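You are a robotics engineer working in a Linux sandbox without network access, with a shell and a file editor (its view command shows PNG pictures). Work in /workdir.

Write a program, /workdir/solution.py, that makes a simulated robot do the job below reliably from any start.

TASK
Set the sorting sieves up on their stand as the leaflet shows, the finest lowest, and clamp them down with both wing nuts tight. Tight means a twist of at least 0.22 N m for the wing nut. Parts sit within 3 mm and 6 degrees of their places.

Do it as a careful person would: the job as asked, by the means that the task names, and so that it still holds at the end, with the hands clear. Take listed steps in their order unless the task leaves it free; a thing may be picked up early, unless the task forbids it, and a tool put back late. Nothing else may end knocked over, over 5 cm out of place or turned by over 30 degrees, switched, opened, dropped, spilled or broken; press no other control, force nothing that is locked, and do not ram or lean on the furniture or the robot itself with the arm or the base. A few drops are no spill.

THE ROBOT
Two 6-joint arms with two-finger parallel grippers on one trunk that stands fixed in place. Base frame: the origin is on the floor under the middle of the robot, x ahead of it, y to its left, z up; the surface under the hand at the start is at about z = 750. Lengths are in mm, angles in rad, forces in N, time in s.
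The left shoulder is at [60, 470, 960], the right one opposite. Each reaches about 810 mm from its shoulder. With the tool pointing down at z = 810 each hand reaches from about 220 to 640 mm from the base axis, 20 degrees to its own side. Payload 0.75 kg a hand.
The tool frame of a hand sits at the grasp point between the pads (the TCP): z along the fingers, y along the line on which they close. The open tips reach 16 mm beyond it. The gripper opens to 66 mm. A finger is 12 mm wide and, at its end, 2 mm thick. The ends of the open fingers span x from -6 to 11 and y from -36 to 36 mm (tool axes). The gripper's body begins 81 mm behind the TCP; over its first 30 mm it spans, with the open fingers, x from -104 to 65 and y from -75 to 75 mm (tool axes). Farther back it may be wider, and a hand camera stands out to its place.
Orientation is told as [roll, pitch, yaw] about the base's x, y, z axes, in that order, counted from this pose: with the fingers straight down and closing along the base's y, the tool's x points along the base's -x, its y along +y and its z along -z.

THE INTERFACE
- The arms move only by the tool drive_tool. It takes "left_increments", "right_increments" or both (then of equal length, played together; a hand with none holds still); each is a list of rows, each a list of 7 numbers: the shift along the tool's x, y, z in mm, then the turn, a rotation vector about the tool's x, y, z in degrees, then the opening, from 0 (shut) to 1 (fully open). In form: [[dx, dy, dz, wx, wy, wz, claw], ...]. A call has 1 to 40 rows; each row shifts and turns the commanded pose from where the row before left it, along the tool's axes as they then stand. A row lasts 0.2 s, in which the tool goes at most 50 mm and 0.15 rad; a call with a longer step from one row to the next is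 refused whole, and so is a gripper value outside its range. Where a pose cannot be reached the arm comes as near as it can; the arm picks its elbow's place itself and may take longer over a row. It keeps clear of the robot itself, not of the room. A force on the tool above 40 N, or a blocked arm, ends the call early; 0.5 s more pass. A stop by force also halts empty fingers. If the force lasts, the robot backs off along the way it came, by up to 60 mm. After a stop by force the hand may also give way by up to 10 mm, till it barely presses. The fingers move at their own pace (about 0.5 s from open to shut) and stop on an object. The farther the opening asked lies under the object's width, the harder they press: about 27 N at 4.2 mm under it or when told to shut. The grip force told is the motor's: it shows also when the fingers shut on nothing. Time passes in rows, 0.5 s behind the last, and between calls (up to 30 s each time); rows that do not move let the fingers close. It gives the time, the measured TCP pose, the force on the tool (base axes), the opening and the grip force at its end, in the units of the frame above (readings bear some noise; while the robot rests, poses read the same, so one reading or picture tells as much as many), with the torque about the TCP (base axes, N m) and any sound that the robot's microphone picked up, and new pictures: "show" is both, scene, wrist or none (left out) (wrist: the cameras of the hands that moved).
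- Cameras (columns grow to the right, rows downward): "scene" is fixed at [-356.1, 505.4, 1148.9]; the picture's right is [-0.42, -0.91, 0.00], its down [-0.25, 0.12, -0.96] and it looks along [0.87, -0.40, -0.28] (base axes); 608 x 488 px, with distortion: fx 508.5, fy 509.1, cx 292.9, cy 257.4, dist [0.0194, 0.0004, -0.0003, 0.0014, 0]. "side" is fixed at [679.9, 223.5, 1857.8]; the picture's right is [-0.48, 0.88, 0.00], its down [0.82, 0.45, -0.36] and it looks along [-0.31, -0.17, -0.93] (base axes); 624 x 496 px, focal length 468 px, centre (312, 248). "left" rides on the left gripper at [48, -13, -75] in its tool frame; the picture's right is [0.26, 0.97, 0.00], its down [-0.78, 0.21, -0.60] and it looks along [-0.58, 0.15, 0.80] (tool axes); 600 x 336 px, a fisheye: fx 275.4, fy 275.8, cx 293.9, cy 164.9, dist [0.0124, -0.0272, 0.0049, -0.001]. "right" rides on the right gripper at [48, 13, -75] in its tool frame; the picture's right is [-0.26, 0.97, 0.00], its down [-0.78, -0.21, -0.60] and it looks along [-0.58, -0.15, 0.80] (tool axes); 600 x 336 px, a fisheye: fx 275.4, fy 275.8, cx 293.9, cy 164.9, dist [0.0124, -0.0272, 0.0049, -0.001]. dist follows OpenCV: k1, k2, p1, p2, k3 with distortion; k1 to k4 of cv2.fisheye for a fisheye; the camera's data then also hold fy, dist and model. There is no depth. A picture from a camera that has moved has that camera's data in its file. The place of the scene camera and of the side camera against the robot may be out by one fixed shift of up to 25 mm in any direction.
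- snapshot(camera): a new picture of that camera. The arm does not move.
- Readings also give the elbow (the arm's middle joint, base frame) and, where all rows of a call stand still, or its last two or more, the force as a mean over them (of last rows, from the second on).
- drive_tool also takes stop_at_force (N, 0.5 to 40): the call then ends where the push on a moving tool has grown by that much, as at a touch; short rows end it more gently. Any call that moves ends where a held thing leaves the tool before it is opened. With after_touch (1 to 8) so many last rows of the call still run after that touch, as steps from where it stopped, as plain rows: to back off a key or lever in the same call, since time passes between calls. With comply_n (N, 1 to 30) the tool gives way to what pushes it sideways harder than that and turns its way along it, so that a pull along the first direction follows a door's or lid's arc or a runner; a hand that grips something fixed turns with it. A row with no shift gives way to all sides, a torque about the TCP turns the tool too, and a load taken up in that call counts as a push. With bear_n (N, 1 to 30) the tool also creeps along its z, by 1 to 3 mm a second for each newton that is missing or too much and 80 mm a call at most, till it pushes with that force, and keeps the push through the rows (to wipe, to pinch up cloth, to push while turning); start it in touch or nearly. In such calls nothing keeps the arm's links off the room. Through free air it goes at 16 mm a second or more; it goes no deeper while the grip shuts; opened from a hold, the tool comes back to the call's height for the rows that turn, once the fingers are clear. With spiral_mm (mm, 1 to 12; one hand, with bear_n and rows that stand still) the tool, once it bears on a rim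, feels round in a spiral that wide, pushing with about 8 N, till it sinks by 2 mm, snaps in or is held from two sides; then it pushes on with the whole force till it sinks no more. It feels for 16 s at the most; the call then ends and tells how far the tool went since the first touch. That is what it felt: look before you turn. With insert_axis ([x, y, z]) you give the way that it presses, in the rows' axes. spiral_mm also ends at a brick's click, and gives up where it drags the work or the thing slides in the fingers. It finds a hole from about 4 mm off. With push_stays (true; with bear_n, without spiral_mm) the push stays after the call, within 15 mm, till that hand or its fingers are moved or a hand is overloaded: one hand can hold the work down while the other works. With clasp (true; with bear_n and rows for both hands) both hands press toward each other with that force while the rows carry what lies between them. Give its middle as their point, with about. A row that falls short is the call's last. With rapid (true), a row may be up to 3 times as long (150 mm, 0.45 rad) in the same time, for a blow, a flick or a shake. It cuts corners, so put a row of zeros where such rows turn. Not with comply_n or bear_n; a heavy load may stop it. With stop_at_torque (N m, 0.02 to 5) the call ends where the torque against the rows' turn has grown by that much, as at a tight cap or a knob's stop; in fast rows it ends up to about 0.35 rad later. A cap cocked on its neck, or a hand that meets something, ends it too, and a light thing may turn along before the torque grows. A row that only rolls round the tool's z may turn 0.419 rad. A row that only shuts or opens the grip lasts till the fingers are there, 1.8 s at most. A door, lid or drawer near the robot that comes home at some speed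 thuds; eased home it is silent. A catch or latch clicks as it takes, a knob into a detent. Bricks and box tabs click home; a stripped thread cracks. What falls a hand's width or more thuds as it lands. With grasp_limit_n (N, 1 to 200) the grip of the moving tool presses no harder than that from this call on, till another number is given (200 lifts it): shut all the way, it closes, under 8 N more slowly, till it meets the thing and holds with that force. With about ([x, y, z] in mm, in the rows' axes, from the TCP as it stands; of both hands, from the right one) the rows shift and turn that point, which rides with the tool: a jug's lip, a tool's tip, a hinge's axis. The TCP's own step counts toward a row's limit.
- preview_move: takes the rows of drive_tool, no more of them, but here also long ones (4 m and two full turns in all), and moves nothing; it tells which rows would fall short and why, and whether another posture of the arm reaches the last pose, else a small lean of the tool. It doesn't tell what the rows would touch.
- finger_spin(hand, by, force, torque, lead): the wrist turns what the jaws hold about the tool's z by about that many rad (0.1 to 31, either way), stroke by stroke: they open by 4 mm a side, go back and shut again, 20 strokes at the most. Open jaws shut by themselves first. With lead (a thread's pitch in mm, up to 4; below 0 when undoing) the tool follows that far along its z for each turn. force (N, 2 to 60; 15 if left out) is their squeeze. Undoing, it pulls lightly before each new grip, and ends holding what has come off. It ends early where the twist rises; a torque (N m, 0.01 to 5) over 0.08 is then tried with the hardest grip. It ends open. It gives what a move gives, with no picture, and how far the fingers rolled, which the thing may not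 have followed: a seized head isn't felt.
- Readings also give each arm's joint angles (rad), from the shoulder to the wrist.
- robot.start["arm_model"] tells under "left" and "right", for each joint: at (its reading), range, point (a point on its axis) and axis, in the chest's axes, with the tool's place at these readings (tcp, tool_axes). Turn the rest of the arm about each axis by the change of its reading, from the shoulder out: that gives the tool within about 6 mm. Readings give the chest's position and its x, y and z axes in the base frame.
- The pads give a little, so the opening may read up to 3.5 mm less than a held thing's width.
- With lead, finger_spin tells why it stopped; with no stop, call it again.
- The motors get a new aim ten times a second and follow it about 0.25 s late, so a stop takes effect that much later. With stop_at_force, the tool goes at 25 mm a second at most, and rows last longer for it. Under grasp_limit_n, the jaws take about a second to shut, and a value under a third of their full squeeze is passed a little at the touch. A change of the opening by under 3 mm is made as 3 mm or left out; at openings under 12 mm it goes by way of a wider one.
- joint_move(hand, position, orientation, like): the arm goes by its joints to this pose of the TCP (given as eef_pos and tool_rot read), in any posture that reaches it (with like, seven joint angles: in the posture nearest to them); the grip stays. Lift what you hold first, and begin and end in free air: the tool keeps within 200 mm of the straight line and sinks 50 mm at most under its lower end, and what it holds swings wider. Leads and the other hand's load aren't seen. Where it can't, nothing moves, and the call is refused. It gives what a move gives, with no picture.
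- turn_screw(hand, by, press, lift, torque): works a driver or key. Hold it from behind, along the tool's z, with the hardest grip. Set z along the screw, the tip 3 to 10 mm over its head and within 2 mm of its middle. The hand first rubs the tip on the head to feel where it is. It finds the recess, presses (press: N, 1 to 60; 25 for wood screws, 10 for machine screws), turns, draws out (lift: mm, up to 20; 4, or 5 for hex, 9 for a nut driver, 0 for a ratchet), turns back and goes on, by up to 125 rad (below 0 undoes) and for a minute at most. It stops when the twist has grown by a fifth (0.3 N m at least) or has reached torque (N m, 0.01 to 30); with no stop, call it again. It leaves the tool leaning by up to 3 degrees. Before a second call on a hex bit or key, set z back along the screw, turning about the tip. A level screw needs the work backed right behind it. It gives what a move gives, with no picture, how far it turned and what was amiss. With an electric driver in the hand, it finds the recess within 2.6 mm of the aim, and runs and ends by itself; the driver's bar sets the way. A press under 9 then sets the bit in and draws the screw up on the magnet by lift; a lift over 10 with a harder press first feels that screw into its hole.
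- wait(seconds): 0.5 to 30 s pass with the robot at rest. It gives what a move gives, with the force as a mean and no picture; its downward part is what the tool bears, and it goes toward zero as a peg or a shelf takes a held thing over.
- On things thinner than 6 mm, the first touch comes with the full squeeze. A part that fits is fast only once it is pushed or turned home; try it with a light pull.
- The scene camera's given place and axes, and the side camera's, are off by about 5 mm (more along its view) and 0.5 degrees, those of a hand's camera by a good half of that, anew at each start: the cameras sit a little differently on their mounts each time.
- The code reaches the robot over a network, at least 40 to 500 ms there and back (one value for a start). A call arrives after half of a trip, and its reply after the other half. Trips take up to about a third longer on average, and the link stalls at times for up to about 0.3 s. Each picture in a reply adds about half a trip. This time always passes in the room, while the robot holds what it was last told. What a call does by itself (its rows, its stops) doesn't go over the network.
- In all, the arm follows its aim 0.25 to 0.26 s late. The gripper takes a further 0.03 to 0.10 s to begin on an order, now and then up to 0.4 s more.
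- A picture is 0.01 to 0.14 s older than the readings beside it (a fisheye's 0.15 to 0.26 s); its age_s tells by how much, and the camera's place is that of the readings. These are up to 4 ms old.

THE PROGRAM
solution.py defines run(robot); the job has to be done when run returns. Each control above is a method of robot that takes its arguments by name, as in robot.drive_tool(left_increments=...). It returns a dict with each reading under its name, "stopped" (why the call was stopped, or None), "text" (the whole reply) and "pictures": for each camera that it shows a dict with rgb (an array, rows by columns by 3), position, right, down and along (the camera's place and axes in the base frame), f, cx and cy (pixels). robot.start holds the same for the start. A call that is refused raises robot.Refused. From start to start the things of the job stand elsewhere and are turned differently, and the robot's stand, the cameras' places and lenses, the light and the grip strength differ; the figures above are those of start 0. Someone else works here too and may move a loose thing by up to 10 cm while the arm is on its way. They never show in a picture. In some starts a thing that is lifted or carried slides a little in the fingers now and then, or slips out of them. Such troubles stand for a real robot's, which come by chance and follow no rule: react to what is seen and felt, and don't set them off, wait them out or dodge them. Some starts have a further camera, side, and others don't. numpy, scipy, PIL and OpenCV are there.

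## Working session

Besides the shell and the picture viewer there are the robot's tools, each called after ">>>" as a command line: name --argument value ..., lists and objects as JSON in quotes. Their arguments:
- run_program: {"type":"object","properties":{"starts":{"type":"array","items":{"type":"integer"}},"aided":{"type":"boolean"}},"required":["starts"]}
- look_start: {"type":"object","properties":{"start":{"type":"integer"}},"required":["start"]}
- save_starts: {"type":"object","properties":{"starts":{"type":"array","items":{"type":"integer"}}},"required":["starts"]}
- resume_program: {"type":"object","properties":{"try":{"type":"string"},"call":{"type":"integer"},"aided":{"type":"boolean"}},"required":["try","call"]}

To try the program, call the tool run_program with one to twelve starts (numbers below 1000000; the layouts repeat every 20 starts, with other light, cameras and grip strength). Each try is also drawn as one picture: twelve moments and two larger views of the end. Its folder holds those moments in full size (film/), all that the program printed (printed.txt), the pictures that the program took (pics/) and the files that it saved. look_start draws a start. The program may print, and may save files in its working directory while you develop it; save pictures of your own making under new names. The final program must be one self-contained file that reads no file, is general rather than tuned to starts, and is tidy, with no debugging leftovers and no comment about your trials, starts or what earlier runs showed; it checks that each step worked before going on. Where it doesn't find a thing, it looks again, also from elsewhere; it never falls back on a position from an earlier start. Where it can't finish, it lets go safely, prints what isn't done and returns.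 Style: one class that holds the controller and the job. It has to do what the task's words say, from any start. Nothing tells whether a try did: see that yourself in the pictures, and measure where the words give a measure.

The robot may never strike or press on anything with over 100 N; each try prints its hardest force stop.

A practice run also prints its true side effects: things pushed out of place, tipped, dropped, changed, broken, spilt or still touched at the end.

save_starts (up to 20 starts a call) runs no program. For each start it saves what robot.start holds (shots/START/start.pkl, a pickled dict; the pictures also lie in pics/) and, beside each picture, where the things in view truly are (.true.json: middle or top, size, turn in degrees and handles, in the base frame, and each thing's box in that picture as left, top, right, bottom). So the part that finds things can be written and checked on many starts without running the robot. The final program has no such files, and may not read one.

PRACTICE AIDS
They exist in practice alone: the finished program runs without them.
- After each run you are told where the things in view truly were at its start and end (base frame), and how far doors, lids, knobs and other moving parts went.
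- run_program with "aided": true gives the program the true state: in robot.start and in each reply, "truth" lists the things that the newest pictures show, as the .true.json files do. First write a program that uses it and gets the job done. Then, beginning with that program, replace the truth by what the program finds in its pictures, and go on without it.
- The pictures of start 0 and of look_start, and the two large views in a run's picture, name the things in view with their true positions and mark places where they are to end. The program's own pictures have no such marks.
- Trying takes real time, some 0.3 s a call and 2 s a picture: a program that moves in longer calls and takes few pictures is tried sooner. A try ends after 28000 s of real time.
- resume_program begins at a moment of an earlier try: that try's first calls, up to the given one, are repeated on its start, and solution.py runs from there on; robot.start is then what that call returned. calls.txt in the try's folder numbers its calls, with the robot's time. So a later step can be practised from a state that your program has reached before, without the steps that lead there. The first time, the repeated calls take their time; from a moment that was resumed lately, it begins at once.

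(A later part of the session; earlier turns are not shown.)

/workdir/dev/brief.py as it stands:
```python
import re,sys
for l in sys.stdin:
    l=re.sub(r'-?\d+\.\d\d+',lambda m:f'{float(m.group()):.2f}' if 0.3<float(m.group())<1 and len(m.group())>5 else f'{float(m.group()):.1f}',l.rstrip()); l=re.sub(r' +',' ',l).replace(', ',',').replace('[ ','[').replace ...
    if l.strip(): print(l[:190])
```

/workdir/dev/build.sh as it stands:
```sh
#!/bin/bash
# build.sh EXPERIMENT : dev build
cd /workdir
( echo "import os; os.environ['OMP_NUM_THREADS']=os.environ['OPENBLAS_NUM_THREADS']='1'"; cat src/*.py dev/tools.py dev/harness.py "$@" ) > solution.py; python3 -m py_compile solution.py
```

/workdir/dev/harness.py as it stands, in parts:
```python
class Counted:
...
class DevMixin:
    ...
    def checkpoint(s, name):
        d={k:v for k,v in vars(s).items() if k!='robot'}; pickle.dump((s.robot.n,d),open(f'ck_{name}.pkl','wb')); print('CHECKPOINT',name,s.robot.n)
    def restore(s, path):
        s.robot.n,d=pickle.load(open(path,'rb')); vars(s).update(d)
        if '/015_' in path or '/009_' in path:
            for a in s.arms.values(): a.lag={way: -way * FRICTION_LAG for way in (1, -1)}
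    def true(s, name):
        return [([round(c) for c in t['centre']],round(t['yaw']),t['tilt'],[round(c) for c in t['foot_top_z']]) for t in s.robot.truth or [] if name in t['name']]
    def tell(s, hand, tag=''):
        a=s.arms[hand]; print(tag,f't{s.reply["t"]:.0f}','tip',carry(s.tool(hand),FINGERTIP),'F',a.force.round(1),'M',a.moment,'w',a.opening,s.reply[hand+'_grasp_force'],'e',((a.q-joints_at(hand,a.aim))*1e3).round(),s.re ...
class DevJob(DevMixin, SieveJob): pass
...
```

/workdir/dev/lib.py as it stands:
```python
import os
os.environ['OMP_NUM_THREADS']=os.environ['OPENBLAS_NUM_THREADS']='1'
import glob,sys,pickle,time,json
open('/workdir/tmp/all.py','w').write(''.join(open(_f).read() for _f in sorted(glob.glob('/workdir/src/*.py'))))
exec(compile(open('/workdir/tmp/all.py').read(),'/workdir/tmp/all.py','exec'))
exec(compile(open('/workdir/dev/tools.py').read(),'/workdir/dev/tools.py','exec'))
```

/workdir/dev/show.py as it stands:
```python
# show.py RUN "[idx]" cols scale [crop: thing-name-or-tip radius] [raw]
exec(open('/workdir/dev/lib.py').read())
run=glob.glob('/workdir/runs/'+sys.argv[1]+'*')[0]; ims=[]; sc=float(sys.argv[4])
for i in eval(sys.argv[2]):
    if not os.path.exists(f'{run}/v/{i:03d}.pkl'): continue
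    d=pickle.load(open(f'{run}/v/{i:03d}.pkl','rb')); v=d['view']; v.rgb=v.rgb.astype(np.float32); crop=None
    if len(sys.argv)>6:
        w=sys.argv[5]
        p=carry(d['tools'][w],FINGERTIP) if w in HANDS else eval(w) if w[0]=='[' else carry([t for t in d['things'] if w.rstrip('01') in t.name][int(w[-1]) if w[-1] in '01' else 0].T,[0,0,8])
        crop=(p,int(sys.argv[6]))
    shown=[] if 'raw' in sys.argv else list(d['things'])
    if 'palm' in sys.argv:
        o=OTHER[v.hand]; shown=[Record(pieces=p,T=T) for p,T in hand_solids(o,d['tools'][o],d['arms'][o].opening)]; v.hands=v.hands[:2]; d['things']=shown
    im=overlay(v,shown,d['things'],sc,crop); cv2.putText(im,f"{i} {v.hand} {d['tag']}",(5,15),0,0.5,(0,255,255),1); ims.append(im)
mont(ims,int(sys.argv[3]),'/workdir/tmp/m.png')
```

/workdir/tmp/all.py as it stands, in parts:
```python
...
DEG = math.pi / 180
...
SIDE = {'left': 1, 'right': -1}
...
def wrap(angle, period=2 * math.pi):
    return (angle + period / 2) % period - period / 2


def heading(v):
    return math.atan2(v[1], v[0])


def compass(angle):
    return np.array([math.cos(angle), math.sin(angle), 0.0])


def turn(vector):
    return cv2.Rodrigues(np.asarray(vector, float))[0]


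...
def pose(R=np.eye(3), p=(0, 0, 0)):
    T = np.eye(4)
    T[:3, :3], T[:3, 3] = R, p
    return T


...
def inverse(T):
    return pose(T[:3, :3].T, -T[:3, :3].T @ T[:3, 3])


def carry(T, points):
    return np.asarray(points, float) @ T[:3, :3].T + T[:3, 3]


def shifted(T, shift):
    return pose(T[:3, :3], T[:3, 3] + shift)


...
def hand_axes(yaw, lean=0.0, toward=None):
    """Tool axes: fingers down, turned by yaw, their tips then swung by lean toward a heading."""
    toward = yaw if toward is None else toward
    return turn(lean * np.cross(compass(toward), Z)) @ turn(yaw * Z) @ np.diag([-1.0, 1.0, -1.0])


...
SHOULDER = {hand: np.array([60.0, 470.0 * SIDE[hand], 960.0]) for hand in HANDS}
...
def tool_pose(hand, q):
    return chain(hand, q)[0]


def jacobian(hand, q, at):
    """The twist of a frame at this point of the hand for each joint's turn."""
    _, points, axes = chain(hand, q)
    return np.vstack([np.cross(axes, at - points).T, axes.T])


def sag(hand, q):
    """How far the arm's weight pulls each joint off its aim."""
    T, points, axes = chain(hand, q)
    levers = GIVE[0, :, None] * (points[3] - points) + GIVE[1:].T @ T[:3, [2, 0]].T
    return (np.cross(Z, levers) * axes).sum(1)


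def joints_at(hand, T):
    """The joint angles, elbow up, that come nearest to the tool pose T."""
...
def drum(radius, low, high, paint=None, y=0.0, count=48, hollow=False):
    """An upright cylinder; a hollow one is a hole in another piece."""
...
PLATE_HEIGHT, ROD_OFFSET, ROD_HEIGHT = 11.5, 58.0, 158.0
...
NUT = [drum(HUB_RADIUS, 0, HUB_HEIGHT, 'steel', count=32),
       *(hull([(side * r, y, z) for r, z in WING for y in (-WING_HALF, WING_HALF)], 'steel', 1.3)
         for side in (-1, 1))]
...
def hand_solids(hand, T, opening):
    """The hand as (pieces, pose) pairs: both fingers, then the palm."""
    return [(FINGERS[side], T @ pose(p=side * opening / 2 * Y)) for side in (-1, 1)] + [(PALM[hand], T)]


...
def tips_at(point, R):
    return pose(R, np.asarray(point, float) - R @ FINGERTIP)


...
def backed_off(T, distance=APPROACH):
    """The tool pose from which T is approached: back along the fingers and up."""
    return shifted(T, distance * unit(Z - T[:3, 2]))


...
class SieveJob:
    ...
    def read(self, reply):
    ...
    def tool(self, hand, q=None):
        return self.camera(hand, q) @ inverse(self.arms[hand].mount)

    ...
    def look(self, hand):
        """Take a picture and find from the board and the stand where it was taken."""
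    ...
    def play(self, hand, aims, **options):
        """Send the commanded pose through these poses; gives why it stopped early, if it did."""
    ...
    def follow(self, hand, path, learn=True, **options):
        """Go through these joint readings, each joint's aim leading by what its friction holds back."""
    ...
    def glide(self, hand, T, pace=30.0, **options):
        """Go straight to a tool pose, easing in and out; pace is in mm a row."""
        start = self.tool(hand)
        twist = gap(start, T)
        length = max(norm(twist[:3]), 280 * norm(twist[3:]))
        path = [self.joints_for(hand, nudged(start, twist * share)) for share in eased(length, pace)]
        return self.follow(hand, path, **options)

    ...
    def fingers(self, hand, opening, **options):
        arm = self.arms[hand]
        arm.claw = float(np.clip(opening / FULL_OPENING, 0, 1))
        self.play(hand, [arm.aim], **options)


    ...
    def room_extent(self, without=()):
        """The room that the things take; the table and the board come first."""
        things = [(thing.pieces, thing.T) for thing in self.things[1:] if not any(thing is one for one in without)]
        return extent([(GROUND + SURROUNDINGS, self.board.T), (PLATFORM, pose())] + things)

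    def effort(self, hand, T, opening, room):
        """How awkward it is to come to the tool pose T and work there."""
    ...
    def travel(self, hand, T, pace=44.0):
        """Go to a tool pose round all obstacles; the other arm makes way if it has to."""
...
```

View /workdir/tmp/m.png

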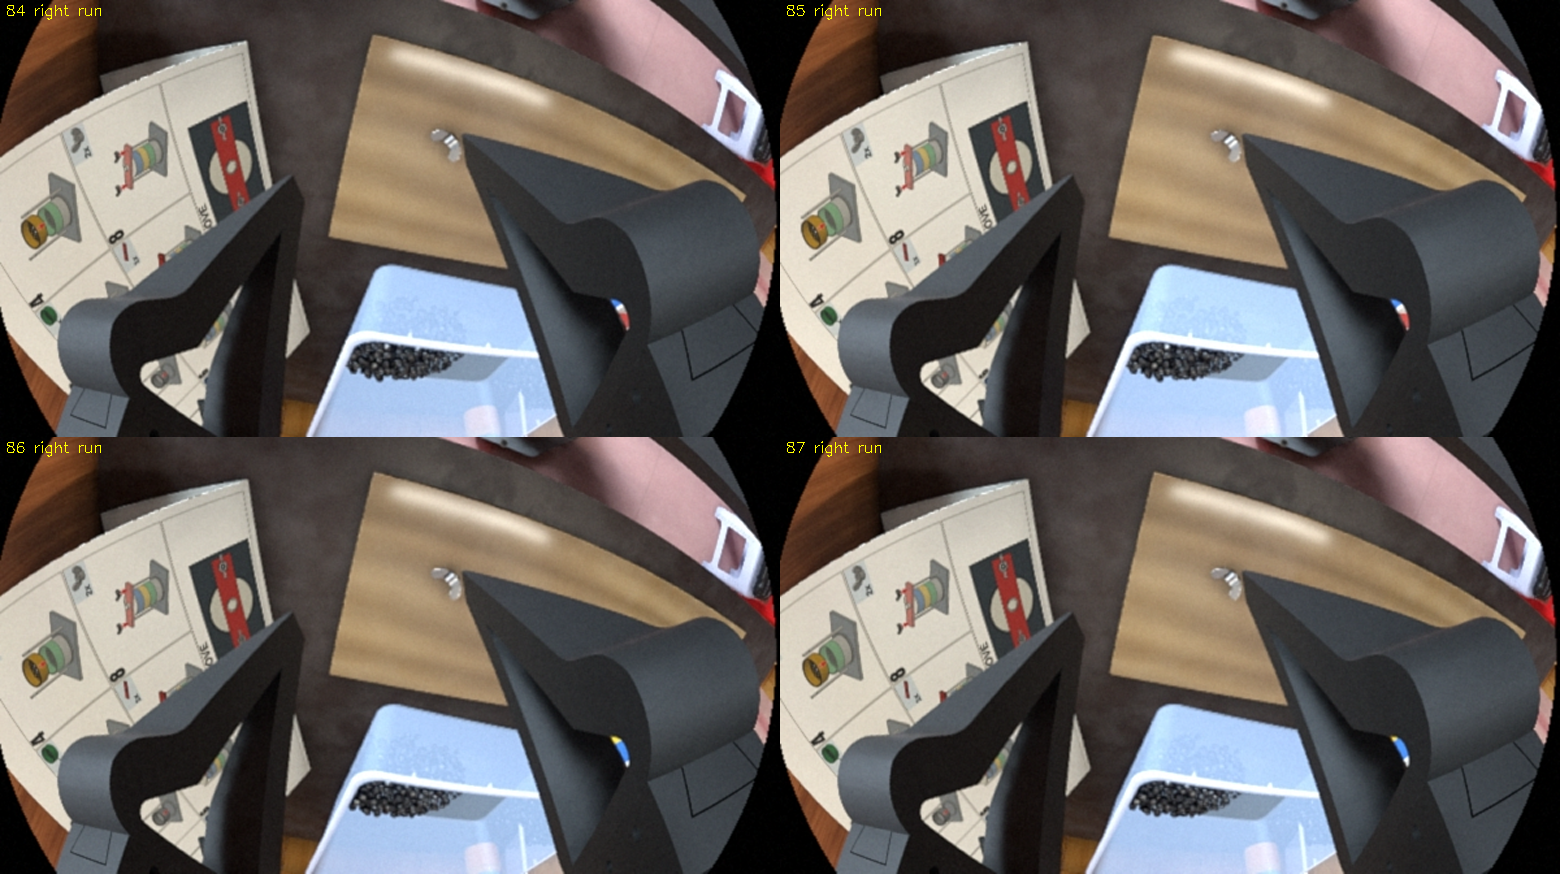

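```bash
cd /workdir; cat > tmp/t_pin.py <<'EOF'
exec(open('/workdir/dev/lib.py').read())
wing=np.vstack([p.edges[:,0] for p in NUT[1:]])[::2]; hub=NUT[0].edges[:,0]; hub=np.vstack([hub,drum(3,10,14,count=12).edges[:,0]])
TH=np.arange(0,180,6)*DEG; W=np.array([wing@turn(t*Z).T for t in TH])
def pen(P,T,d):
    out=-99
    for pieces,Tf in hand_solids('left',T,d)[:2]:
        pl=pieces[0].planes; out=np.maximum(out,(-(carry(inverse(Tf),P)@pl[:,:3].T+pl[:,3]).max(-1)).max(-1))
    return out
def state(lean,d,c):
    r=[]
    for phi in np.arange(0,360,30)*DEG:
        T=tips_at(c,hand_axes(phi,lean,0.))
        w=pen(W,T,d); low=min(carry(Tf,p[0].corners)[:,2].min() for p,Tf in hand_solids('left',T,d)[:2])
        r.append((-pen(hub,T,d),w.max(),-w.min(),low))
    return np.min(r,0)
rng=np.random.default_rng(0); E=rng.normal(size=(40,3))*[1.5,1.5,2]
for lean in (0,15,28):
    print('lean',lean)
    for d in (18,22,25,28):
        row=[]
        for z in (6,9,12,15):
            best=[]
            for x in ((0,) if lean==0 else (0,2)):
                S=np.array([state(lean*DEG,d,np.array([x,0,z])+e) for e in E]); ok=np.c_[S[:,0]>-.5,S[:,1]>.7,S[:,2]>0,S[:,3]>-.5]
                best.append((ok.all(1).mean(),x,ok.mean(0).round(1).tolist()))
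            row.append(f'z{z}:%.2f x%d %s'%max(best))
        print('  d',d,' | '.join(row))
EOF
time python3 tmp/t_pin.py
```

```text
lean 0
  d 18 z6:0.82 x0 [0.8, 1.0, 1.0, 1.0] | z9:0.93 x0 [0.9, 1.0, 1.0, 1.0] | z12:1.00 x0 [1.0, 1.0, 1.0, 1.0] | z15:0.85 x0 [1.0, 0.8, 1.0, 1.0]
  d 22 z6:1.00 x0 [1.0, 1.0, 1.0, 1.0] | z9:1.00 x0 [1.0, 1.0, 1.0, 1.0] | z12:1.00 x0 [1.0, 1.0, 1.0, 1.0] | z15:0.85 x0 [1.0, 0.8, 1.0, 1.0]
  d 25 z6:1.00 x0 [1.0, 1.0, 1.0, 1.0] | z9:1.00 x0 [1.0, 1.0, 1.0, 1.0] | z12:1.00 x0 [1.0, 1.0, 1.0, 1.0] | z15:0.85 x0 [1.0, 0.8, 1.0, 1.0]
  d 28 z6:1.00 x0 [1.0, 1.0, 1.0, 1.0] | z9:1.00 x0 [1.0, 1.0, 1.0, 1.0] | z12:1.00 x0 [1.0, 1.0, 1.0, 1.0] | z15:0.85 x0 [1.0, 0.8, 1.0, 1.0]
lean 15
  d 18 z6:0.78 x0 [0.8, 1.0, 1.0, 1.0] | z9:0.88 x0 [0.9, 1.0, 1.0, 1.0] | z12:1.00 x0 [1.0, 1.0, 1.0, 1.0] | z15:0.85 x0 [1.0, 0.8, 1.0, 1.0]
  d 22 z6:1.00 x2 [1.0, 1.0, 1.0, 1.0] | z9:1.00 x0 [1.0, 1.0, 1.0, 1.0] | z12:1.00 x2 [1.0, 1.0, 1.0, 1.0] | z15:0.97 x0 [1.0, 1.0, 1.0, 1.0]
  d 25 z6:0.97 x2 [1.0, 1.0, 1.0, 1.0] | z9:1.00 x2 [1.0, 1.0, 1.0, 1.0] | z12:1.00 x2 [1.0, 1.0, 1.0, 1.0] | z15:1.00 x2 [1.0, 1.0, 1.0, 1.0]
  d 28 z6:0.95 x2 [1.0, 1.0, 1.0, 1.0] | z9:1.00 x2 [1.0, 1.0, 1.0, 1.0] | z12:1.00 x2 [1.0, 1.0, 1.0, 1.0] | z15:0.95 x2 [1.0, 1.0, 1.0, 1.0]
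lean 28
  d 18 z6:0.78 x2 [0.8, 1.0, 1.0, 0.8] | z9:0.85 x0 [0.9, 1.0, 1.0, 1.0] | z12:0.90 x0 [0.9, 1.0, 1.0, 1.0] | z15:0.97 x0 [1.0, 1.0, 1.0, 1.0]
  d 22 z6:0.70 x2 [1.0, 1.0, 1.0, 0.7] | z9:1.00 x2 [1.0, 1.0, 1.0, 1.0] | z12:0.95 x0 [1.0, 1.0, 1.0, 1.0] | z15:1.00 x0 [1.0, 1.0, 1.0, 1.0]
  d 25 z6:0.57 x2 [1.0, 1.0, 1.0, 0.6] | z9:0.95 x2 [1.0, 1.0, 1.0, 1.0] | z12:1.00 x2 [1.0, 1.0, 1.0, 1.0] | z15:0.97 x2 [1.0, 1.0, 1.0, 1.0]
  d 28 z6:0.42 x2 [1.0, 1.0, 1.0, 0.4] | z9:0.90 x2 [1.0, 1.0, 1.0, 0.9] | z12:0.97 x2 [1.0, 1.0, 1.0, 1.0] | z15:0.95 x2 [1.0, 1.0, 1.0, 1.0]
real	0m15.300s
user	0m15.232s
sys	0m0.036s
```

```bash
cd /workdir && grep -l "^roll" runs/01*/printed.txt; grep -h "^roll\|^in" runs/012_start19/printed.txt | python3 dev/brief.py | head -32
```

```text
runs/011_start19/printed.txt
runs/012_start19/printed.txt
in t105 tip [478.5 -77.0 917.4] F [-3.9 -5.3 -1.6] M [0.1 0.0 0.0] w 22.8 0.2 e [-1. 15. 12. -0. 0. -3.]
roll -1.9 y -117 [-0.5 0.2 -0.4] 0.1 -14 ([475.0,-78.0,919.0],0.0,0,[910.0,928.0]) ([475.0,-20.0,838.0],-90.0)
roll -1.4 y -147 [-1.3 2.9 0.1] 0.1 -12 ([475.0,-78.0,919.0],-7.0,0,[910.0,928.0]) ([475.0,-20.0,838.0],-90.0)
roll -0.9 y -175 [-0.2 4.0 0.3] 0.1 -17 ([475.0,-78.0,919.0],-35.0,0,[910.0,928.0]) ([475.0,-20.0,838.0],-90.0)
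roll -0.4 y 156 [1.3 3.8 1.7] 0.1 -10 ([475.0,-78.0,919.0],-65.0,0,[910.0,928.0]) ([475.0,-20.0,838.0],-90.0)
roll 0.1 y 128 [2.8 3.3 3.1] 0.1 -10 ([475.0,-78.0,919.0],-93.0,0,[909.0,928.0]) ([475.0,-20.0,838.0],-90.0)
roll 0.6 y 100 [3.8 -0.1 3.3] 0.1 -16 ([475.0,-78.0,919.0],-118.0,0,[909.0,928.0]) ([475.0,-20.0,838.0],-90.0)
roll 1.1 y 71 [3.2 -1.2 3.1] 0.1 -12 ([475.0,-78.0,919.0],-145.0,0,[909.0,928.0]) ([475.0,-20.0,838.0],-90.0)
roll 1.6 y 41 [3.6 -2.7 2.5] 0.1 -9 ([475.0,-78.0,919.0],-176.0,0,[909.0,928.0]) ([475.0,-20.0,838.0],-90.0)
roll 2.1 y 12 [3.1 -3.5 1.6] 0.1 -16 ([475.0,-78.0,919.0],149.0,0,[909.0,928.0]) ([475.0,-20.0,838.0],-90.0)
roll 2.6 y -16 [1.7 -1.6 1.2] 0.2 -16 ([475.0,-78.0,918.0],111.0,0,[909.0,928.0]) ([475.0,-20.0,838.0],-90.0)
in t127 tip [478.0 -79.5 917.3] F [5.9 6.3 0.3] M [-0.1 0.1 0.] w 22.8 0.0 e [1. 20. 13. -2. -6. 2.]
roll -0.7 y 171 [1.1 1.1 0.5] 0.1 -9 ([475.0,-78.0,918.0],109.0,0,[909.0,928.0]) ([475.0,-20.0,838.0],-90.0)
roll -0.2 y 143 [3.1 0.8 0.9] 0.1 -19 ([475.0,-78.0,918.0],104.0,0,[909.0,928.0]) ([475.0,-20.0,838.0],-90.0)
roll 0.3 y 114 [3.1 -1.2 0.8] 0.1 -11 ([475.0,-78.0,918.0],76.0,0,[909.0,928.0]) ([475.0,-20.0,838.0],-90.0)
roll 0.8 y 86 [3.0 -1.7 0.6] 0.2 -15 ([475.0,-78.0,918.0],50.0,0,[909.0,928.0]) ([475.0,-20.0,838.0],-90.0)
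roll 1.3 y 57 [1.8 -2.6 0.4] 0.1 -12 ([475.0,-78.0,918.0],19.0,0,[909.0,928.0]) ([475.0,-20.0,838.0],-90.0)
roll 1.8 y 28 [3.4 -3.2 0.3] 0.1 -15 ([475.0,-78.0,918.0],-11.0,0,[909.0,927.0]) ([475.0,-20.0,838.0],-90.0)
roll 2.3 y -1 [2.2 -4.2 -0.6] 0.1 -12 ([475.0,-78.0,918.0],-42.0,0,[909.0,927.0]) ([475.0,-20.0,838.0],-90.0)
roll 2.8 y -30 [-0.4 -1.3 -0.8] 0.1 -12 ([475.0,-78.0,918.0],-76.0,0,[909.0,927.0]) ([475.0,-20.0,838.0],-90.0)
in t146 tip [475.6 -83.5 910.8] F [-4.2 -4. -2.9] M [0.1 -0.0 0.0] w 22.8 0.1 e [0. 23. 12. -2. 2. -1.]
roll -0.1 y 138 [2.0 -1.2 -4.6] 0.1 -16 ([475.0,-78.0,918.0],-85.0,0,[909.0,927.0]) ([475.0,-20.0,838.0],-90.0)
roll 0.9 y 81 [-0.3 -2.4 -5.1] 0.1 -14 ([475.0,-78.0,918.0],-138.0,0,[908.0,927.0]) ([475.0,-20.0,838.0],-90.0)
roll 1.9 y 23 [-2.6 0.1 -5.1] 0.2 -13 ([475.0,-78.0,918.0],165.0,0,[908.0,927.0]) ([475.0,-20.0,838.0],-90.0)
roll 2.9 y -34 [-1.4 0.3 -4.7] 0.2 -11 ([475.0,-78.0,917.0],103.0,0,[908.0,927.0]) ([475.0,-20.0,838.0],-90.0)
in t162 tip [475.3 -81.9 911.7] F [8.5 7.8 0.1] M [-0.1 0.1 -0.0] w 22.8 0.0 e [1. 24. 12. -1. -8. -1.]
roll -0.0 y 134 [-0.1 -3.1 -4.7] 0.1 -5 ([475.0,-78.0,917.0],88.0,0,[908.0,927.0]) ([475.0,-20.0,838.0],-90.0)
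roll 1.0 y 78 [-1.7 -3.2 -4.9] 0.1 -15 ([475.0,-78.0,917.0],46.0,0,[908.0,927.0]) ([475.0,-20.0,838.0],-90.0)
roll 2.0 y 20 [-5.1 1.3 -4.5] 0.1 -14 ([475.0,-78.0,917.0],-3.0,0,[908.0,926.0]) ([475.0,-20.0,838.0],-90.0)
in t177 tip [478.4 -80.0 913.0] F [-0.9 -0.6 -1.8] M [0.1 0.0 0.0] w 22.8 0.0 e [-1. 24. 8. -0. 2. 0.]
roll -1.4 y -150 [-1.4 2.7 -4.0] 0.1 -13 ([475.0,-78.0,917.0],-16.0,0,[908.0,926.0]) ([475.0,-20.0,838.0],-90.0)
roll -0.4 y 153 [-0.8 0.0 -3.8] 0.1 -13 ([475.0,-78.0,917.0],-84.0,0,[908.0,926.0]) ([475.0,-20.0,838.0],-90.0)
```

```bash
cd /workdir
cat > dev/e10.py <<'EOF'
STIFF=np.array([43,265,227,78,37,10.4]); PINS=np.array([3.3,0,16.])
def reach(j,h,q,p,js):
    q=q.copy()
    for _ in range(2):
        here=carry(j.tool(h,q),PINS); q[js]+=np.linalg.lstsq(jacobian(h,q,here)[:3,js],p-here,rcond=None)[0]
    return q
def steady(j,h,F=18):
    a=j.arms[h]; spot=carry(j.stand.T,(-36,42*SIDE[h],PLATE_HEIGHT)); tw=heading(spot-SHOULDER[h]); room=j.room_extent()
    opts=[(tips_at(spot+6*Z,hand_axes(tw,l,tw)),l) for l in np.arange(20,61,5)*DEG]
    T,l=min(opts,key=lambda o:j.effort(h,o[0],0,room)+o[1]**2); print('hold lean',l/DEG,j.effort(h,T,0,room))
    a.claw=1.; j.travel(h,backed_off(T)); j.look(h); j.fingers(h,0); j.glide(h,T,15); j.tell(h,'near')
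    j.glide(h,shifted(T,-7*Z),15,learn=False); j.tell(h,'touch')
    dq=jacobian(h,a.q,spot)[:3].T@(-F*Z)/1000/STIFF
    j.follow(h,[a.q+dq*s for s in np.linspace(0,1,9)[1:]],learn=False); j.tell(h,'press'); print(spot,j.true('stand'))
def run(robot):
  try:
    j=DevJob(Counted(robot)); j.restore('/workdir/runs/015_start19/ck_231.pkl'); h='left'; a=j.arms[h]
    foot=carry(j.stand.T,[0,58,150.75])
    nut=lambda:[t for t in j.true('wing') if t[0][2]>850]
    hd=heading(foot-SHOULDER[h]); R=hand_axes(hd,28*DEG); c=foot+1.5*compass(hd); a.claw=24/66
    j.travel(h,tips_at(c+32*Z,R)); j.look(h); steady(j,'right'); j.checkpoint('held')
    def roll(to,step,**o):
        p=carry(j.tool(h),PINS); path=[]
        for r in np.linspace(a.q[5],to,1+math.ceil(abs(to-a.q[5])/step))[1:]: path.append(reach(j,h,np.r_[a.q[:5],r],p,[3,4]))
        return j.follow(h,path,learn=False,**o)
    def spin(to): j.play(h,[a.aim@pose(turn(Z*(to-a.q[5])*s)) for s in (.5,1)])
    def lift(zs,**o): j.follow(h,[reach(j,h,a.q,c+z*Z,[1,3,4]) for z in zs],**o); return carry(j.tool(h),PINS)-c
    spin(-2.9); w=nut()[0][1]*DEG
    d=(heading(j.tool(h)[:3,1])-w-90*DEG)%math.pi; spin(-2.9+d)
    for k in range(12):
        e0=lift([30,30]); e1=lift([26,21,16,13,11,11])
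        st=roll(2.8,0.14,stop_at_torque=0.25); e2=carry(j.tool(h),PINS)-c
        print(k,f't{j.reply["t"]:.0f}',e0,e1,e2,round(heading(j.tool(h)[:3,1])/DEG),a.moment,round((a.q-joints_at(h,a.aim))[5]*1e3),nut()[0][1:],j.true('stand')[0][:3],st)
        c=c-.5*Z; lift([15,21,27,31],learn=False); spin(2.8-230*DEG)
        if st: break
    j.look(h); j.tell('right'); j.checkpoint('six')
  except Exception: traceback.print_exc(file=sys.stdout)
  print(' '*3000)
EOF
dev/build.sh dev/e10.py
```

```text
(no output)
```

>>> resume_program --try "015_start19" --call 231 --aided true

```text
start 19: the program ran to its end; ended at 581 s after 72 calls; force stops 0; side effects: sv base is still touched; picture: runs/017_start19/film.png
truly, at the start (base frame, mm): catch pan middle [480.0, -275.0, 776.0], turned -90.0 degrees; fine sieve middle [375.0, 125.0, 776.0], turned -65.0 degrees; medium sieve middle [335.0, -161.0, 776.0], turned 87.0 degrees; coarse sieve middle [480.0, 235.0, 776.0], turned -15.0 degrees; sieve lid middle [329.0, 253.0, 774.0], turned 100.0 degrees; clamp yoke middle [360.0, -20.0, 764.0], turned -90.0 degrees; wing nut middle [485.0, -160.0, 768.0], turned -90.0 degrees; wing nut middle [393.0, -245.0, 766.0], turned 58.0 degrees; sieve board middle [425.0, -20.0, 754.0], turned -90.0 degrees; sieve stand middle [475.0, -20.0, 838.0], turned -90.0 degrees; cord lock barrel middle [595.0, 61.0, 758.0], turned 119.0 degrees; cord lock plunger middle [583.0, 120.0, 754.0], turned 10.0 degrees; cord lock barrel middle [602.0, 87.0, 758.0], turned -33.0 degrees; cord lock plunger middle [584.0, 142.0, 754.0], turned -132.0 degrees; cord lock barrel middle [608.0, 45.0, 758.0], turned 121.0 degrees; cord lock barrel middle [616.0, 69.0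, 758.0], turned 16.0 degrees
truly, at the end (base frame, mm): catch pan middle [472.0, -22.0, 789.0], turned -49.0 degrees; fine sieve middle [473.0, -22.0, 817.0], turned 37.0 degrees; medium sieve middle [474.0, -22.0, 844.0], turned -80.0 degrees; coarse sieve middle [475.0, -22.0, 872.0], turned 12.0 degrees; sieve lid middle [475.0, -22.0, 898.0], turned -66.0 degrees; clamp yoke middle [473.0, -21.0, 898.0], turned -90.0 degrees; wing nut middle [473.0, 36.0, 917.0], turned 94.0 degrees; wing nut middle [390.0, -248.0, 766.0], turned 58.0 degrees; sieve board middle [424.0, -21.0, 754.0], turned -90.0 degrees; sieve stand middle [473.0, -22.0, 838.0], turned -91.0 degrees; cord lock barrel middle [595.0, 61.0, 758.0], turned 119.0 degrees; cord lock barrel middle [608.0, 45.0, 758.0], turned 121.0 degrees; cord lock barrel middle [602.0, 87.0, 758.0], turned -33.0 degrees; cord lock barrel middle [616.0, 69.0, 758.0], turned 16.0 degrees; cord lock barrel middle [631.0, 54.0, 758.0], turned 121.0 degrees; cord lock plunger middle [583.0, 120.0, 754.0], turned 10.0 degrees
```

```bash
cd /workdir && python3 dev/brief.py < runs/017_start19/printed.txt; python3 dev/show.py 017 "range(60,90)" 2 1.3 raw
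```

```text
 look#84 c234 t381 left run 0.8/430 [0. -0.8 0. 0.9 2.1 -0.9]
hold lean 30.0 1.4
 look#85 c236 t386 right steady 0.5/679 [-0.5 0.2 0.2 0.8 0.1 0.1]
near t389 tip [438.8 -61.5 778.0] F [-6.4 -5.1 3.1] M [-0.1 0.1 -0.0] w 0.0 25.4 e [5. 8. 9. 14. 12. -14.]
touch t390 tip [440.8 -60.2 774.2] F [-2.8 -3.7 7.1] M [0.1 -0.1 -0.0] w 0.0 25.7 e [-6. 2. -4. 0. 1. 0.]
press t392 tip [440.1 -60.7 773.8] F [4. 4.8 18.6] M [0.3 -0.3 0.] w 0.0 25.4 e [-0. -28. -35. 6. -38. 3.]
[439. -62. 770.5] [([475,-20,838],-90,0,[759,917])]
CHECKPOINT held 240
0 t408 [-1.0 -0.2 28.6] [0.3 -1.7 12.7] [-2. -1.9 11.7] -119 [-0.0 0.2 0.1] -6 (-158,0,[909,928]) ([475,-20,838],-90,0) None
1 t425 [-0.5 1.3 28.6] [1.1 -1.5 12.7] [-5.9 -7.5 14.9] -120 [-0.1 -0.1 0.1] -10 (88,0,[909,928]) ([474,-21,838],-90,0) None
2 t442 [0.6 -0.3 29.0] [-0.1 -6.0 18.5] [-1.1 -8.1 19.6] -123 [-0.1 0.1 0.1] -7 (88,0,[909,928]) ([474,-21,838],-90,0) None
3 t457 [0.2 -1.2 29.8] [3.2 -0.5 24.2] [2.6 -0.8 24.6] -123 [-0.1 0. 0.1] -12 (74,0,[909,928]) ([474,-21,838],-90,0) None
4 t471 [-0.5 0.8 23.2] [2.8 -1.8 23.6] [1.3 -2.5 23.1] -123 [-0.0 0.1 0.1] -6 (57,0,[909,928]) ([474,-21,838],-90,0) None
5 t487 [-0.4 -1.2 27.1] [0.6 -0.7 8.8] [-1. -2.9 10.0] -123 [-0.2 -0.0 0.1] -6 (-166,0,[908,927]) ([473,-21,838],-90,0) None
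6 t502 [0.2 -0.8 28.9] [-0.6 0.8 6.3] [11.7 4.5 13.2] -122 [0.0 -0.1 0.2] -11 (124,1,[909,928]) ([471,-22,839],-90,1) None
7 t517 [-0.4 0.1 28.3] [3.0 -4.2 22.8] [0.3 -4.0 21.9] -122 [-0.1 0.0 0.1] -9 (114,0,[908,927]) ([473,-22,838],-90,0) None
8 t532 [-0.8 0.6 26.9] [0.8 -5.7 21.8] [-0.7 -7.4 22.4] -123 [0.1 0.0 0.1] -11 (112,0,[908,927]) ([473,-22,838],-90,0) None
9 t546 [-1.0 0.1 27.1] [-0.9 -7.5 20.6] [-2.3 -8.5 20.7] -124 [-0.0 0.1 0.1] -4 (109,0,[908,927]) ([473,-22,838],-90,0) None
10 t562 [-1.1 0.6 27.1] [-1.5 -7.9 19.2] [-2.3 -9.3 19.8] -125 [0.1 0.1 0.1] -8 (104,0,[908,927]) ([473,-22,838],-90,0) None
11 t577 [-1.3 1.2 26.9] [-3.5 -8.8 17.7] [-4.4 -10.5 19.3] -126 [-0.1 0.1 0.1] -9 (94,0,[908,927]) ([473,-22,838],-91,0) None
 look#86 c303 t581 left run 0.5/365 [0. 0.8 -0.6 -1.4 -0.7 0.4]
 t581 tip [437.7 -62.9 773.8] F [0.6 0.3 23.] M [0.0 0.0 0.0] w 0.0 25.6 e [1. -33. -30. 2. -25. 2.]
CHECKPOINT six 303
```

```bash
cd /workdir && python3 - <<'EOF'
s=open('dev/e10.py').read()
head=s[:s.index('def run(robot)')]
open('dev/pins.py','w').write(head)
open('dev/e11.py','w').write('''def run(robot):
  try:
    j=DevJob(Counted(robot)); j.restore('/workdir/runs/017_start19/ck_held.pkl'); h='left'; a=j.arms[h]
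    foot=carry(j.stand.T,[0,58,150.75])
    nut=lambda:[t for t in j.true('wing') if t[0][2]>850]
    hd=heading(foot-SHOULDER[h]); c=foot+1.5*compass(hd); L=turn(-hd*Z)
    def spin(to): j.play(h,[a.aim@pose(turn(Z*(to-a.q[5])*s)) for s in (.5,1)])
    def lift(zs,**o): j.follow(h,[reach(j,h,a.q,c+z*Z,[1,3,4]) for z in zs],**o); return L@(carry(j.tool(h),PINS)-foot)
    for k,(z,op) in enumerate(((30,24),(11,24),(11,24),(8,24),(11,18),(8,18))):
        a.claw=op/66
        spin(-2.9); w=nut()[0][1]*DEG
        d=(heading(j.tool(h)[:3,1])-w-90*DEG)%math.pi; spin(-2.9+d)
        e0=lift([30,30]); e1=lift([z+(30-z)*s for s in (.8,.5,.25,.1,0,0)]); print('STROKE',z,op,e0,e1)
        q0=a.q.copy(); p=carry(j.tool(h),PINS); r=q0[5]; off=sag(h,q0)+(a.lag[1]+a.lag[-1])/2
        while r<min(2.7,q0[5]+4):
            j.play(h,[tool_pose(h,reach(j,h,np.r_[q0[:5],r+dr],p,[3,4])-off) for dr in (.14,.28)]); r+=.28
            y=heading(j.tool(h)[:3,1])-hd; w=nut()[0][1]*DEG-hd
            print(round(wrap(y)/DEG),round(wrap(y-w,math.pi)/DEG),L@(carry(j.tool(h),PINS)-foot),'%.2f'%a.moment[2],((a.q-joints_at(h,a.aim)-off)*1e3).round()[3:],a.opening,nut()[0][2],j.true('stand')[0][0][:2])
        lift([15,21,27,31],learn=False)
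    j.look(h)
  except Exception: traceback.print_exc(file=sys.stdout)
  print(' '*3000)
''')
EOF
dev/build.sh dev/pins.py dev/e11.py
```

```text
(no output)
```

>>> resume_program --try "017_start19" --call 240 --aided true

```text
start 19: the program ran to its end; ended at 522 s after 102 calls; force stops 0; side effects: sv base is still touched; picture: runs/018_start19/film.png
truly, at the start (base frame, mm): catch pan middle [480.0, -275.0, 776.0], turned -90.0 degrees; fine sieve middle [375.0, 125.0, 776.0], turned -65.0 degrees; medium sieve middle [335.0, -161.0, 776.0], turned 87.0 degrees; coarse sieve middle [480.0, 235.0, 776.0], turned -15.0 degrees; sieve lid middle [329.0, 253.0, 774.0], turned 100.0 degrees; clamp yoke middle [360.0, -20.0, 764.0], turned -90.0 degrees; wing nut middle [485.0, -160.0, 768.0], turned -90.0 degrees; wing nut middle [393.0, -245.0, 766.0], turned 58.0 degrees; sieve board middle [425.0, -20.0, 754.0], turned -90.0 degrees; sieve stand middle [475.0, -20.0, 838.0], turned -90.0 degrees; cord lock barrel middle [595.0, 61.0, 758.0], turned 119.0 degrees; cord lock plunger middle [583.0, 120.0, 754.0], turned 10.0 degrees; cord lock barrel middle [602.0, 87.0, 758.0], turned -33.0 degrees; cord lock plunger middle [584.0, 142.0, 754.0], turned -132.0 degrees; cord lock barrel middle [608.0, 45.0, 758.0], turned 121.0 degrees; cord lock barrel middle [616.0, 69.0, 758.0], turned 16.0 degrees
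truly, at the end (base frame, mm): catch pan middle [473.0, -22.0, 789.0], turned -48.0 degrees; fine sieve middle [474.0, -22.0, 817.0], turned 38.0 degrees; medium sieve middle [474.0, -22.0, 844.0], turned -78.0 degrees; coarse sieve middle [474.0, -22.0, 872.0], turned 14.0 degrees; sieve lid middle [474.0, -23.0, 898.0], turned -65.0 degrees; clamp yoke middle [473.0, -22.0, 899.0], turned -91.0 degrees; wing nut middle [473.0, 36.0, 919.0], turned 160.0 degrees; wing nut middle [390.0, -248.0, 766.0], turned 58.0 degrees; sieve board middle [424.0, -21.0, 754.0], turned -90.0 degrees; sieve stand middle [473.0, -22.0, 838.0], turned -90.0 degrees; cord lock plunger middle [585.0, 46.0, 754.0], turned -74.0 degrees; cord lock plunger middle [577.0, 62.0, 754.0], turned -98.0 degrees; cord lock barrel middle [595.0, 61.0, 758.0], turned 119.0 degrees; cord lock plunger middle [585.0, 75.0, 754.0], turned -100.0 degrees; cord lock barrel middle [608.0, 45.0, 758.0], turned 121.0 degrees; cord lock plunger middle [586.0, 96.0, 754.0], turned 163.0 degrees
```

```bash
cd /workdir && sed -E 's/ +/ /g; s/\[ /[/g; s/ \]/]/g; s/([0-9]\.[0-9])[0-9]+([] ]+-?[0-9]+\.|\])/\1\2/g' runs/018_start19/printed.txt | cut -c1-120
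```

```text
STROKE 30 24 [1.7 -0.59 28.8] [1.5 -0.62 30.3]
104 73 [2.0 -0.09 30.7] 0.08 [3. -6. -13.] 23.9 0 [475, -20]
90 58 [1.4 -0.31 30.2] 0.05 [-2. -1. -6.] 23.9 0 [475, -20]
75 44 [1.1 0.5 30.2] 0.07 [6. 1. -12.] 23.9 0 [475, -20]
60 29 [2.0 0.04 30.8] 0.08 [1. -4. -5.] 23.9 0 [475, -20]
45 14 [2.2 0.06 31.0] 0.06 [1. -6. -8.] 23.9 0 [475, -20]
29 -2 [2.2 0.53 31.1] 0.08 [7. -5. -16.] 23.9 0 [474, -20]
11 -20 [2.4 -0.14 31.0] 0.04 [0. -7. -10.] 23.9 0 [474, -20]
-7 -38 [1.6 0.02 30.7] 0.12 [2. -4. -12.] 23.9 0 [474, -20]
-25 -56 [1.5 -0.2 30.5] 0.08 [2. -2. -8.] 23.9 0 [474, -20]
-42 -73 [2.0 0.3 30.7] 0.10 [5. -3. -12.] 23.9 0 [474, -20]
-57 -89 [1.3 0.46 30.6] 0.13 [5. -2. -15.] 23.9 0 [474, -20]
-73 76 [1.5 -0.15 29.4] 0.10 [3. -9. -11.] 23.9 0 [474, -20]
STROKE 11 24 [2.0 0.31 31.6] [3.2 0.02 12.7]
104 73 [3.5 0.11 12.5] 0.10 [1. -6. -8.] 23.9 0 [474, -20]
90 59 [2.6 0.07 11.5] 0.10 [3. -3. -13.] 23.9 0 [474, -20]
75 44 [2.6 -1.39 11.7] 0.07 [-0. -2. -7.] 23.9 0 [474, -20]
60 40 [2.6 -2.04 11.3] 0.16 [2. -4. -13.] 24.1 0 [474, -20]
45 40 [2.8 -1.9 11.13] 0.11 [2. -7. -14.] 24.1 0 [474, -20]
28 38 [2.6 -1.94 11.1] 0.11 [3. -5. -11.] 24.1 0 [474, -20]
11 38 [2.2 -2.4 10.96] 0.12 [0. -5. -10.] 24.2 0 [474, -20]
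-7 39 [1.9 -2.55 10.9] 0.15 [2. -3. -11.] 24.2 0 [474, -21]
-25 39 [1.7 -2.66 11.0] 0.11 [1. -3. -13.] 24.2 0 [474, -21]
-42 38 [1.6 -3.0 10.92] 0.11 [-1. -3. -15.] 24.2 0 [474, -21]
-58 39 [1.6 -2.79 11.0] 0.12 [-1. -4. -12.] 24.2 0 [474, -21]
-72 40 [2.0 -2.6 11.0] 0.13 [0. -3. -19.] 24.4 0 [474, -21]
STROKE 11 24 [1.0 0.05 29.4] [1.2 -0.72 9.9]
137 71 [-1.0 -0.62 6.1] 0.06 [-1. -4. -11.] 23.9 0 [474, -21]
122 59 [-0.2 -0.89 6.7] 0.09 [2. -7. -15.] 24.1 0 [474, -21]
107 49 [0.0 -2.67 6.9] 0.10 [3. -6. -18.] 24.0 0 [474, -21]
93 44 [0.2 -3.3 7.15] 0.03 [4. -6. -15.] 24.1 0 [474, -21]
78 35 [-0.5 -4.2 6.6] 0.13 [3. -2. -13.] 24.2 0 [474, -21]
64 33 [-1.3 -3.13 5.7] 0.10 [2. -2. -16.] 24.1 0 [474, -21]
48 28 [-1.7 -1.06 4.9] 0.07 [5. -5. -11.] 24.2 0 [474, -21]
32 16 [-2.8 1.56 4.2] 0.06 [2. 1. -8.] 23.9 0 [474, -21]
15 1 [-2.3 4.97 4.5] 0.13 [8. -5. -18.] 24.0 0 [474, -21]
-3 -16 [-2.8 8.12 4.5] 0.13 [8. 2. -15.] 23.9 0 [474, -21]
-20 -34 [-2.1 11.29 5.1] 0.15 [8. -5. -11.] 23.8 0 [474, -21]
-37 -50 [-0.8 13.66 6.2] 0.17 [11. -12. -20.] 24.0 0 [473, -21]
-54 -67 [-1.5 11.07 7.3] 0.08 [6. -2. -9.] 23.3 0 [474, -21]
-68 -81 [-0.7 12.16 8.4] 0.17 [7. -5. -15.] 23.3 0 [473, -21]
STROKE 8 24 [-0.3 0.54 29.4] [-1.8 0.07 3.0]
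89 76 [-4.7 0.4 -0.8] 0.09 [0. -0. -10.] 23.9 0 [473, -21]
75 62 [-5.1 0.55 -1.9] 0.04 [4. -3. -9.] 23.9 0 [473, -21]
60 47 [-5.3 -1.14 -1.8] 0.08 [5. -2. -16.] 24.0 0 [473, -21]
45 32 [-6.1 -0.42 -2.2] 0.21 [-2. 2. -11.] 25.6 0 [473, -21]
29 16 [-8.2 3.5 -3.2] 0.19 [4. 8. -10.] 27.7 0 [473, -21]
12 0 [-6.2 7.9 -2.0] 0.10 [5. -3. -15.] 23.9 0 [473, -21]
-6 -18 [-5.1 11.5 -1.2] 0.16 [10. -9. -16.] 24.1 0 [473, -21]
-24 -36 [-3.5 14.2 -0.1] 0.22 [6. -17. -12.] 24.2 0 [473, -21]
-41 -53 [-2.6 15.66 2.5] 0.22 [8. -20. -17.] 24.2 1 [472, -21]
-57 -69 [-1.2 15.71 5.0] 0.26 [4. -24. -13.] 23.9 2 [471, -21]
-73 -85 [-0.5 15.45 8.0] 0.19 [2. -25. -7.] 23.8 2 [470, -21]
STROKE 11 18 [-1.4 -0.62 26.9] [-1.6 -0.87 7.3]
88 75 [-6.0 -2.03 0.1] 0.06 [-5. -9. -1.] 17.9 0 [473, -21]
75 62 [-6.8 -1.83 -0.3] 0.06 [-2. -3. -8.] 17.9 0 [473, -21]
61 48 [-7.1 -0.6 -0.57] 0.16 [1. -3. -10.] 18.0 0 [473, -21]
47 34 [-6.8 1.88 -0.2] 0.12 [6. -6. -17.] 18.0 0 [473, -21]
31 18 [-6.5 4.67 0.1] 0.09 [1. -7. -9.] 18.1 0 [473, -21]
14 1 [-5.9 7.53 0.3] 0.07 [4. -7. -13.] 18.1 0 [473, -21]
-4 -17 [-5.3 9.91 1.0] 0.09 [6. -15. -15.] 18.2 0 [473, -21]
-23 -36 [-5.0 12.68 1.8] 0.14 [10. -16. -19.] 18.0 0 [473, -21]
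-41 -54 [-3.9 14.25 3.2] 0.11 [5. -21. -10.] 18.2 0 [472, -21]
-58 -72 [-3.2 14.85 5.2] 0.17 [4. -19. -12.] 18.0 1 [472, -21]
-73 -87 [-5.7 13.98 3.2] 0.09 [6. -9. -9.] 17.4 0 [473, -21]
STROKE 8 18 [-1.9 -0.55 23.8] [-2.2 -3.41 3.4]
92 78 [-7.2 -4.13 -3.7] 0.06 [-4. -7. -2.] 17.9 0 [473, -22]
79 65 [-7.8 -3.3 -4.27] 0.04 [1. -4. -8.] 18.0 0 [473, -22]
66 52 [-9.2 -2.5 -5.72] 0.13 [-0. -1. -7.] 18.2 0 [473, -22]
53 39 [-10.5 -1.05 -7.2] 0.00 [1. -4. -8.] 18.6 0 [473, -22]
38 24 [-12.0 0.38 -8.9] 0.18 [4. 1. -7.] 18.8 0 [473, -22]
21 7 [-12.6 3.19 -9.4] 0.02 [-0. 4. -1.] 18.5 0 [473, -22]
4 -10 [-11.4 6.87 -8.6] 0.08 [1. -4. -8.] 17.5 0 [473, -22]
-16 -30 [-10.2 9.3 -7.9] 0.11 [-1. -10. -4.] 17.6 0 [473, -22]
-35 -59 [-10.1 9.18 -7.3] 0.08 [-6. -10. 4.] 17.8 0 [473, -22]
-54 -80 [-10.6 8.08 -7.4] 0.04 [2. -6. -2.] 17.4 0 [473, -22]
-69 85 [-10.9 10.15 -7.3] 0.15 [3. -2. -10.] 17.6 0 [473, -22]
 look#86 c342 t522 left run 0.56/625 [2. 1.1 -0.4 1.7 0.3 1.3]
 
```

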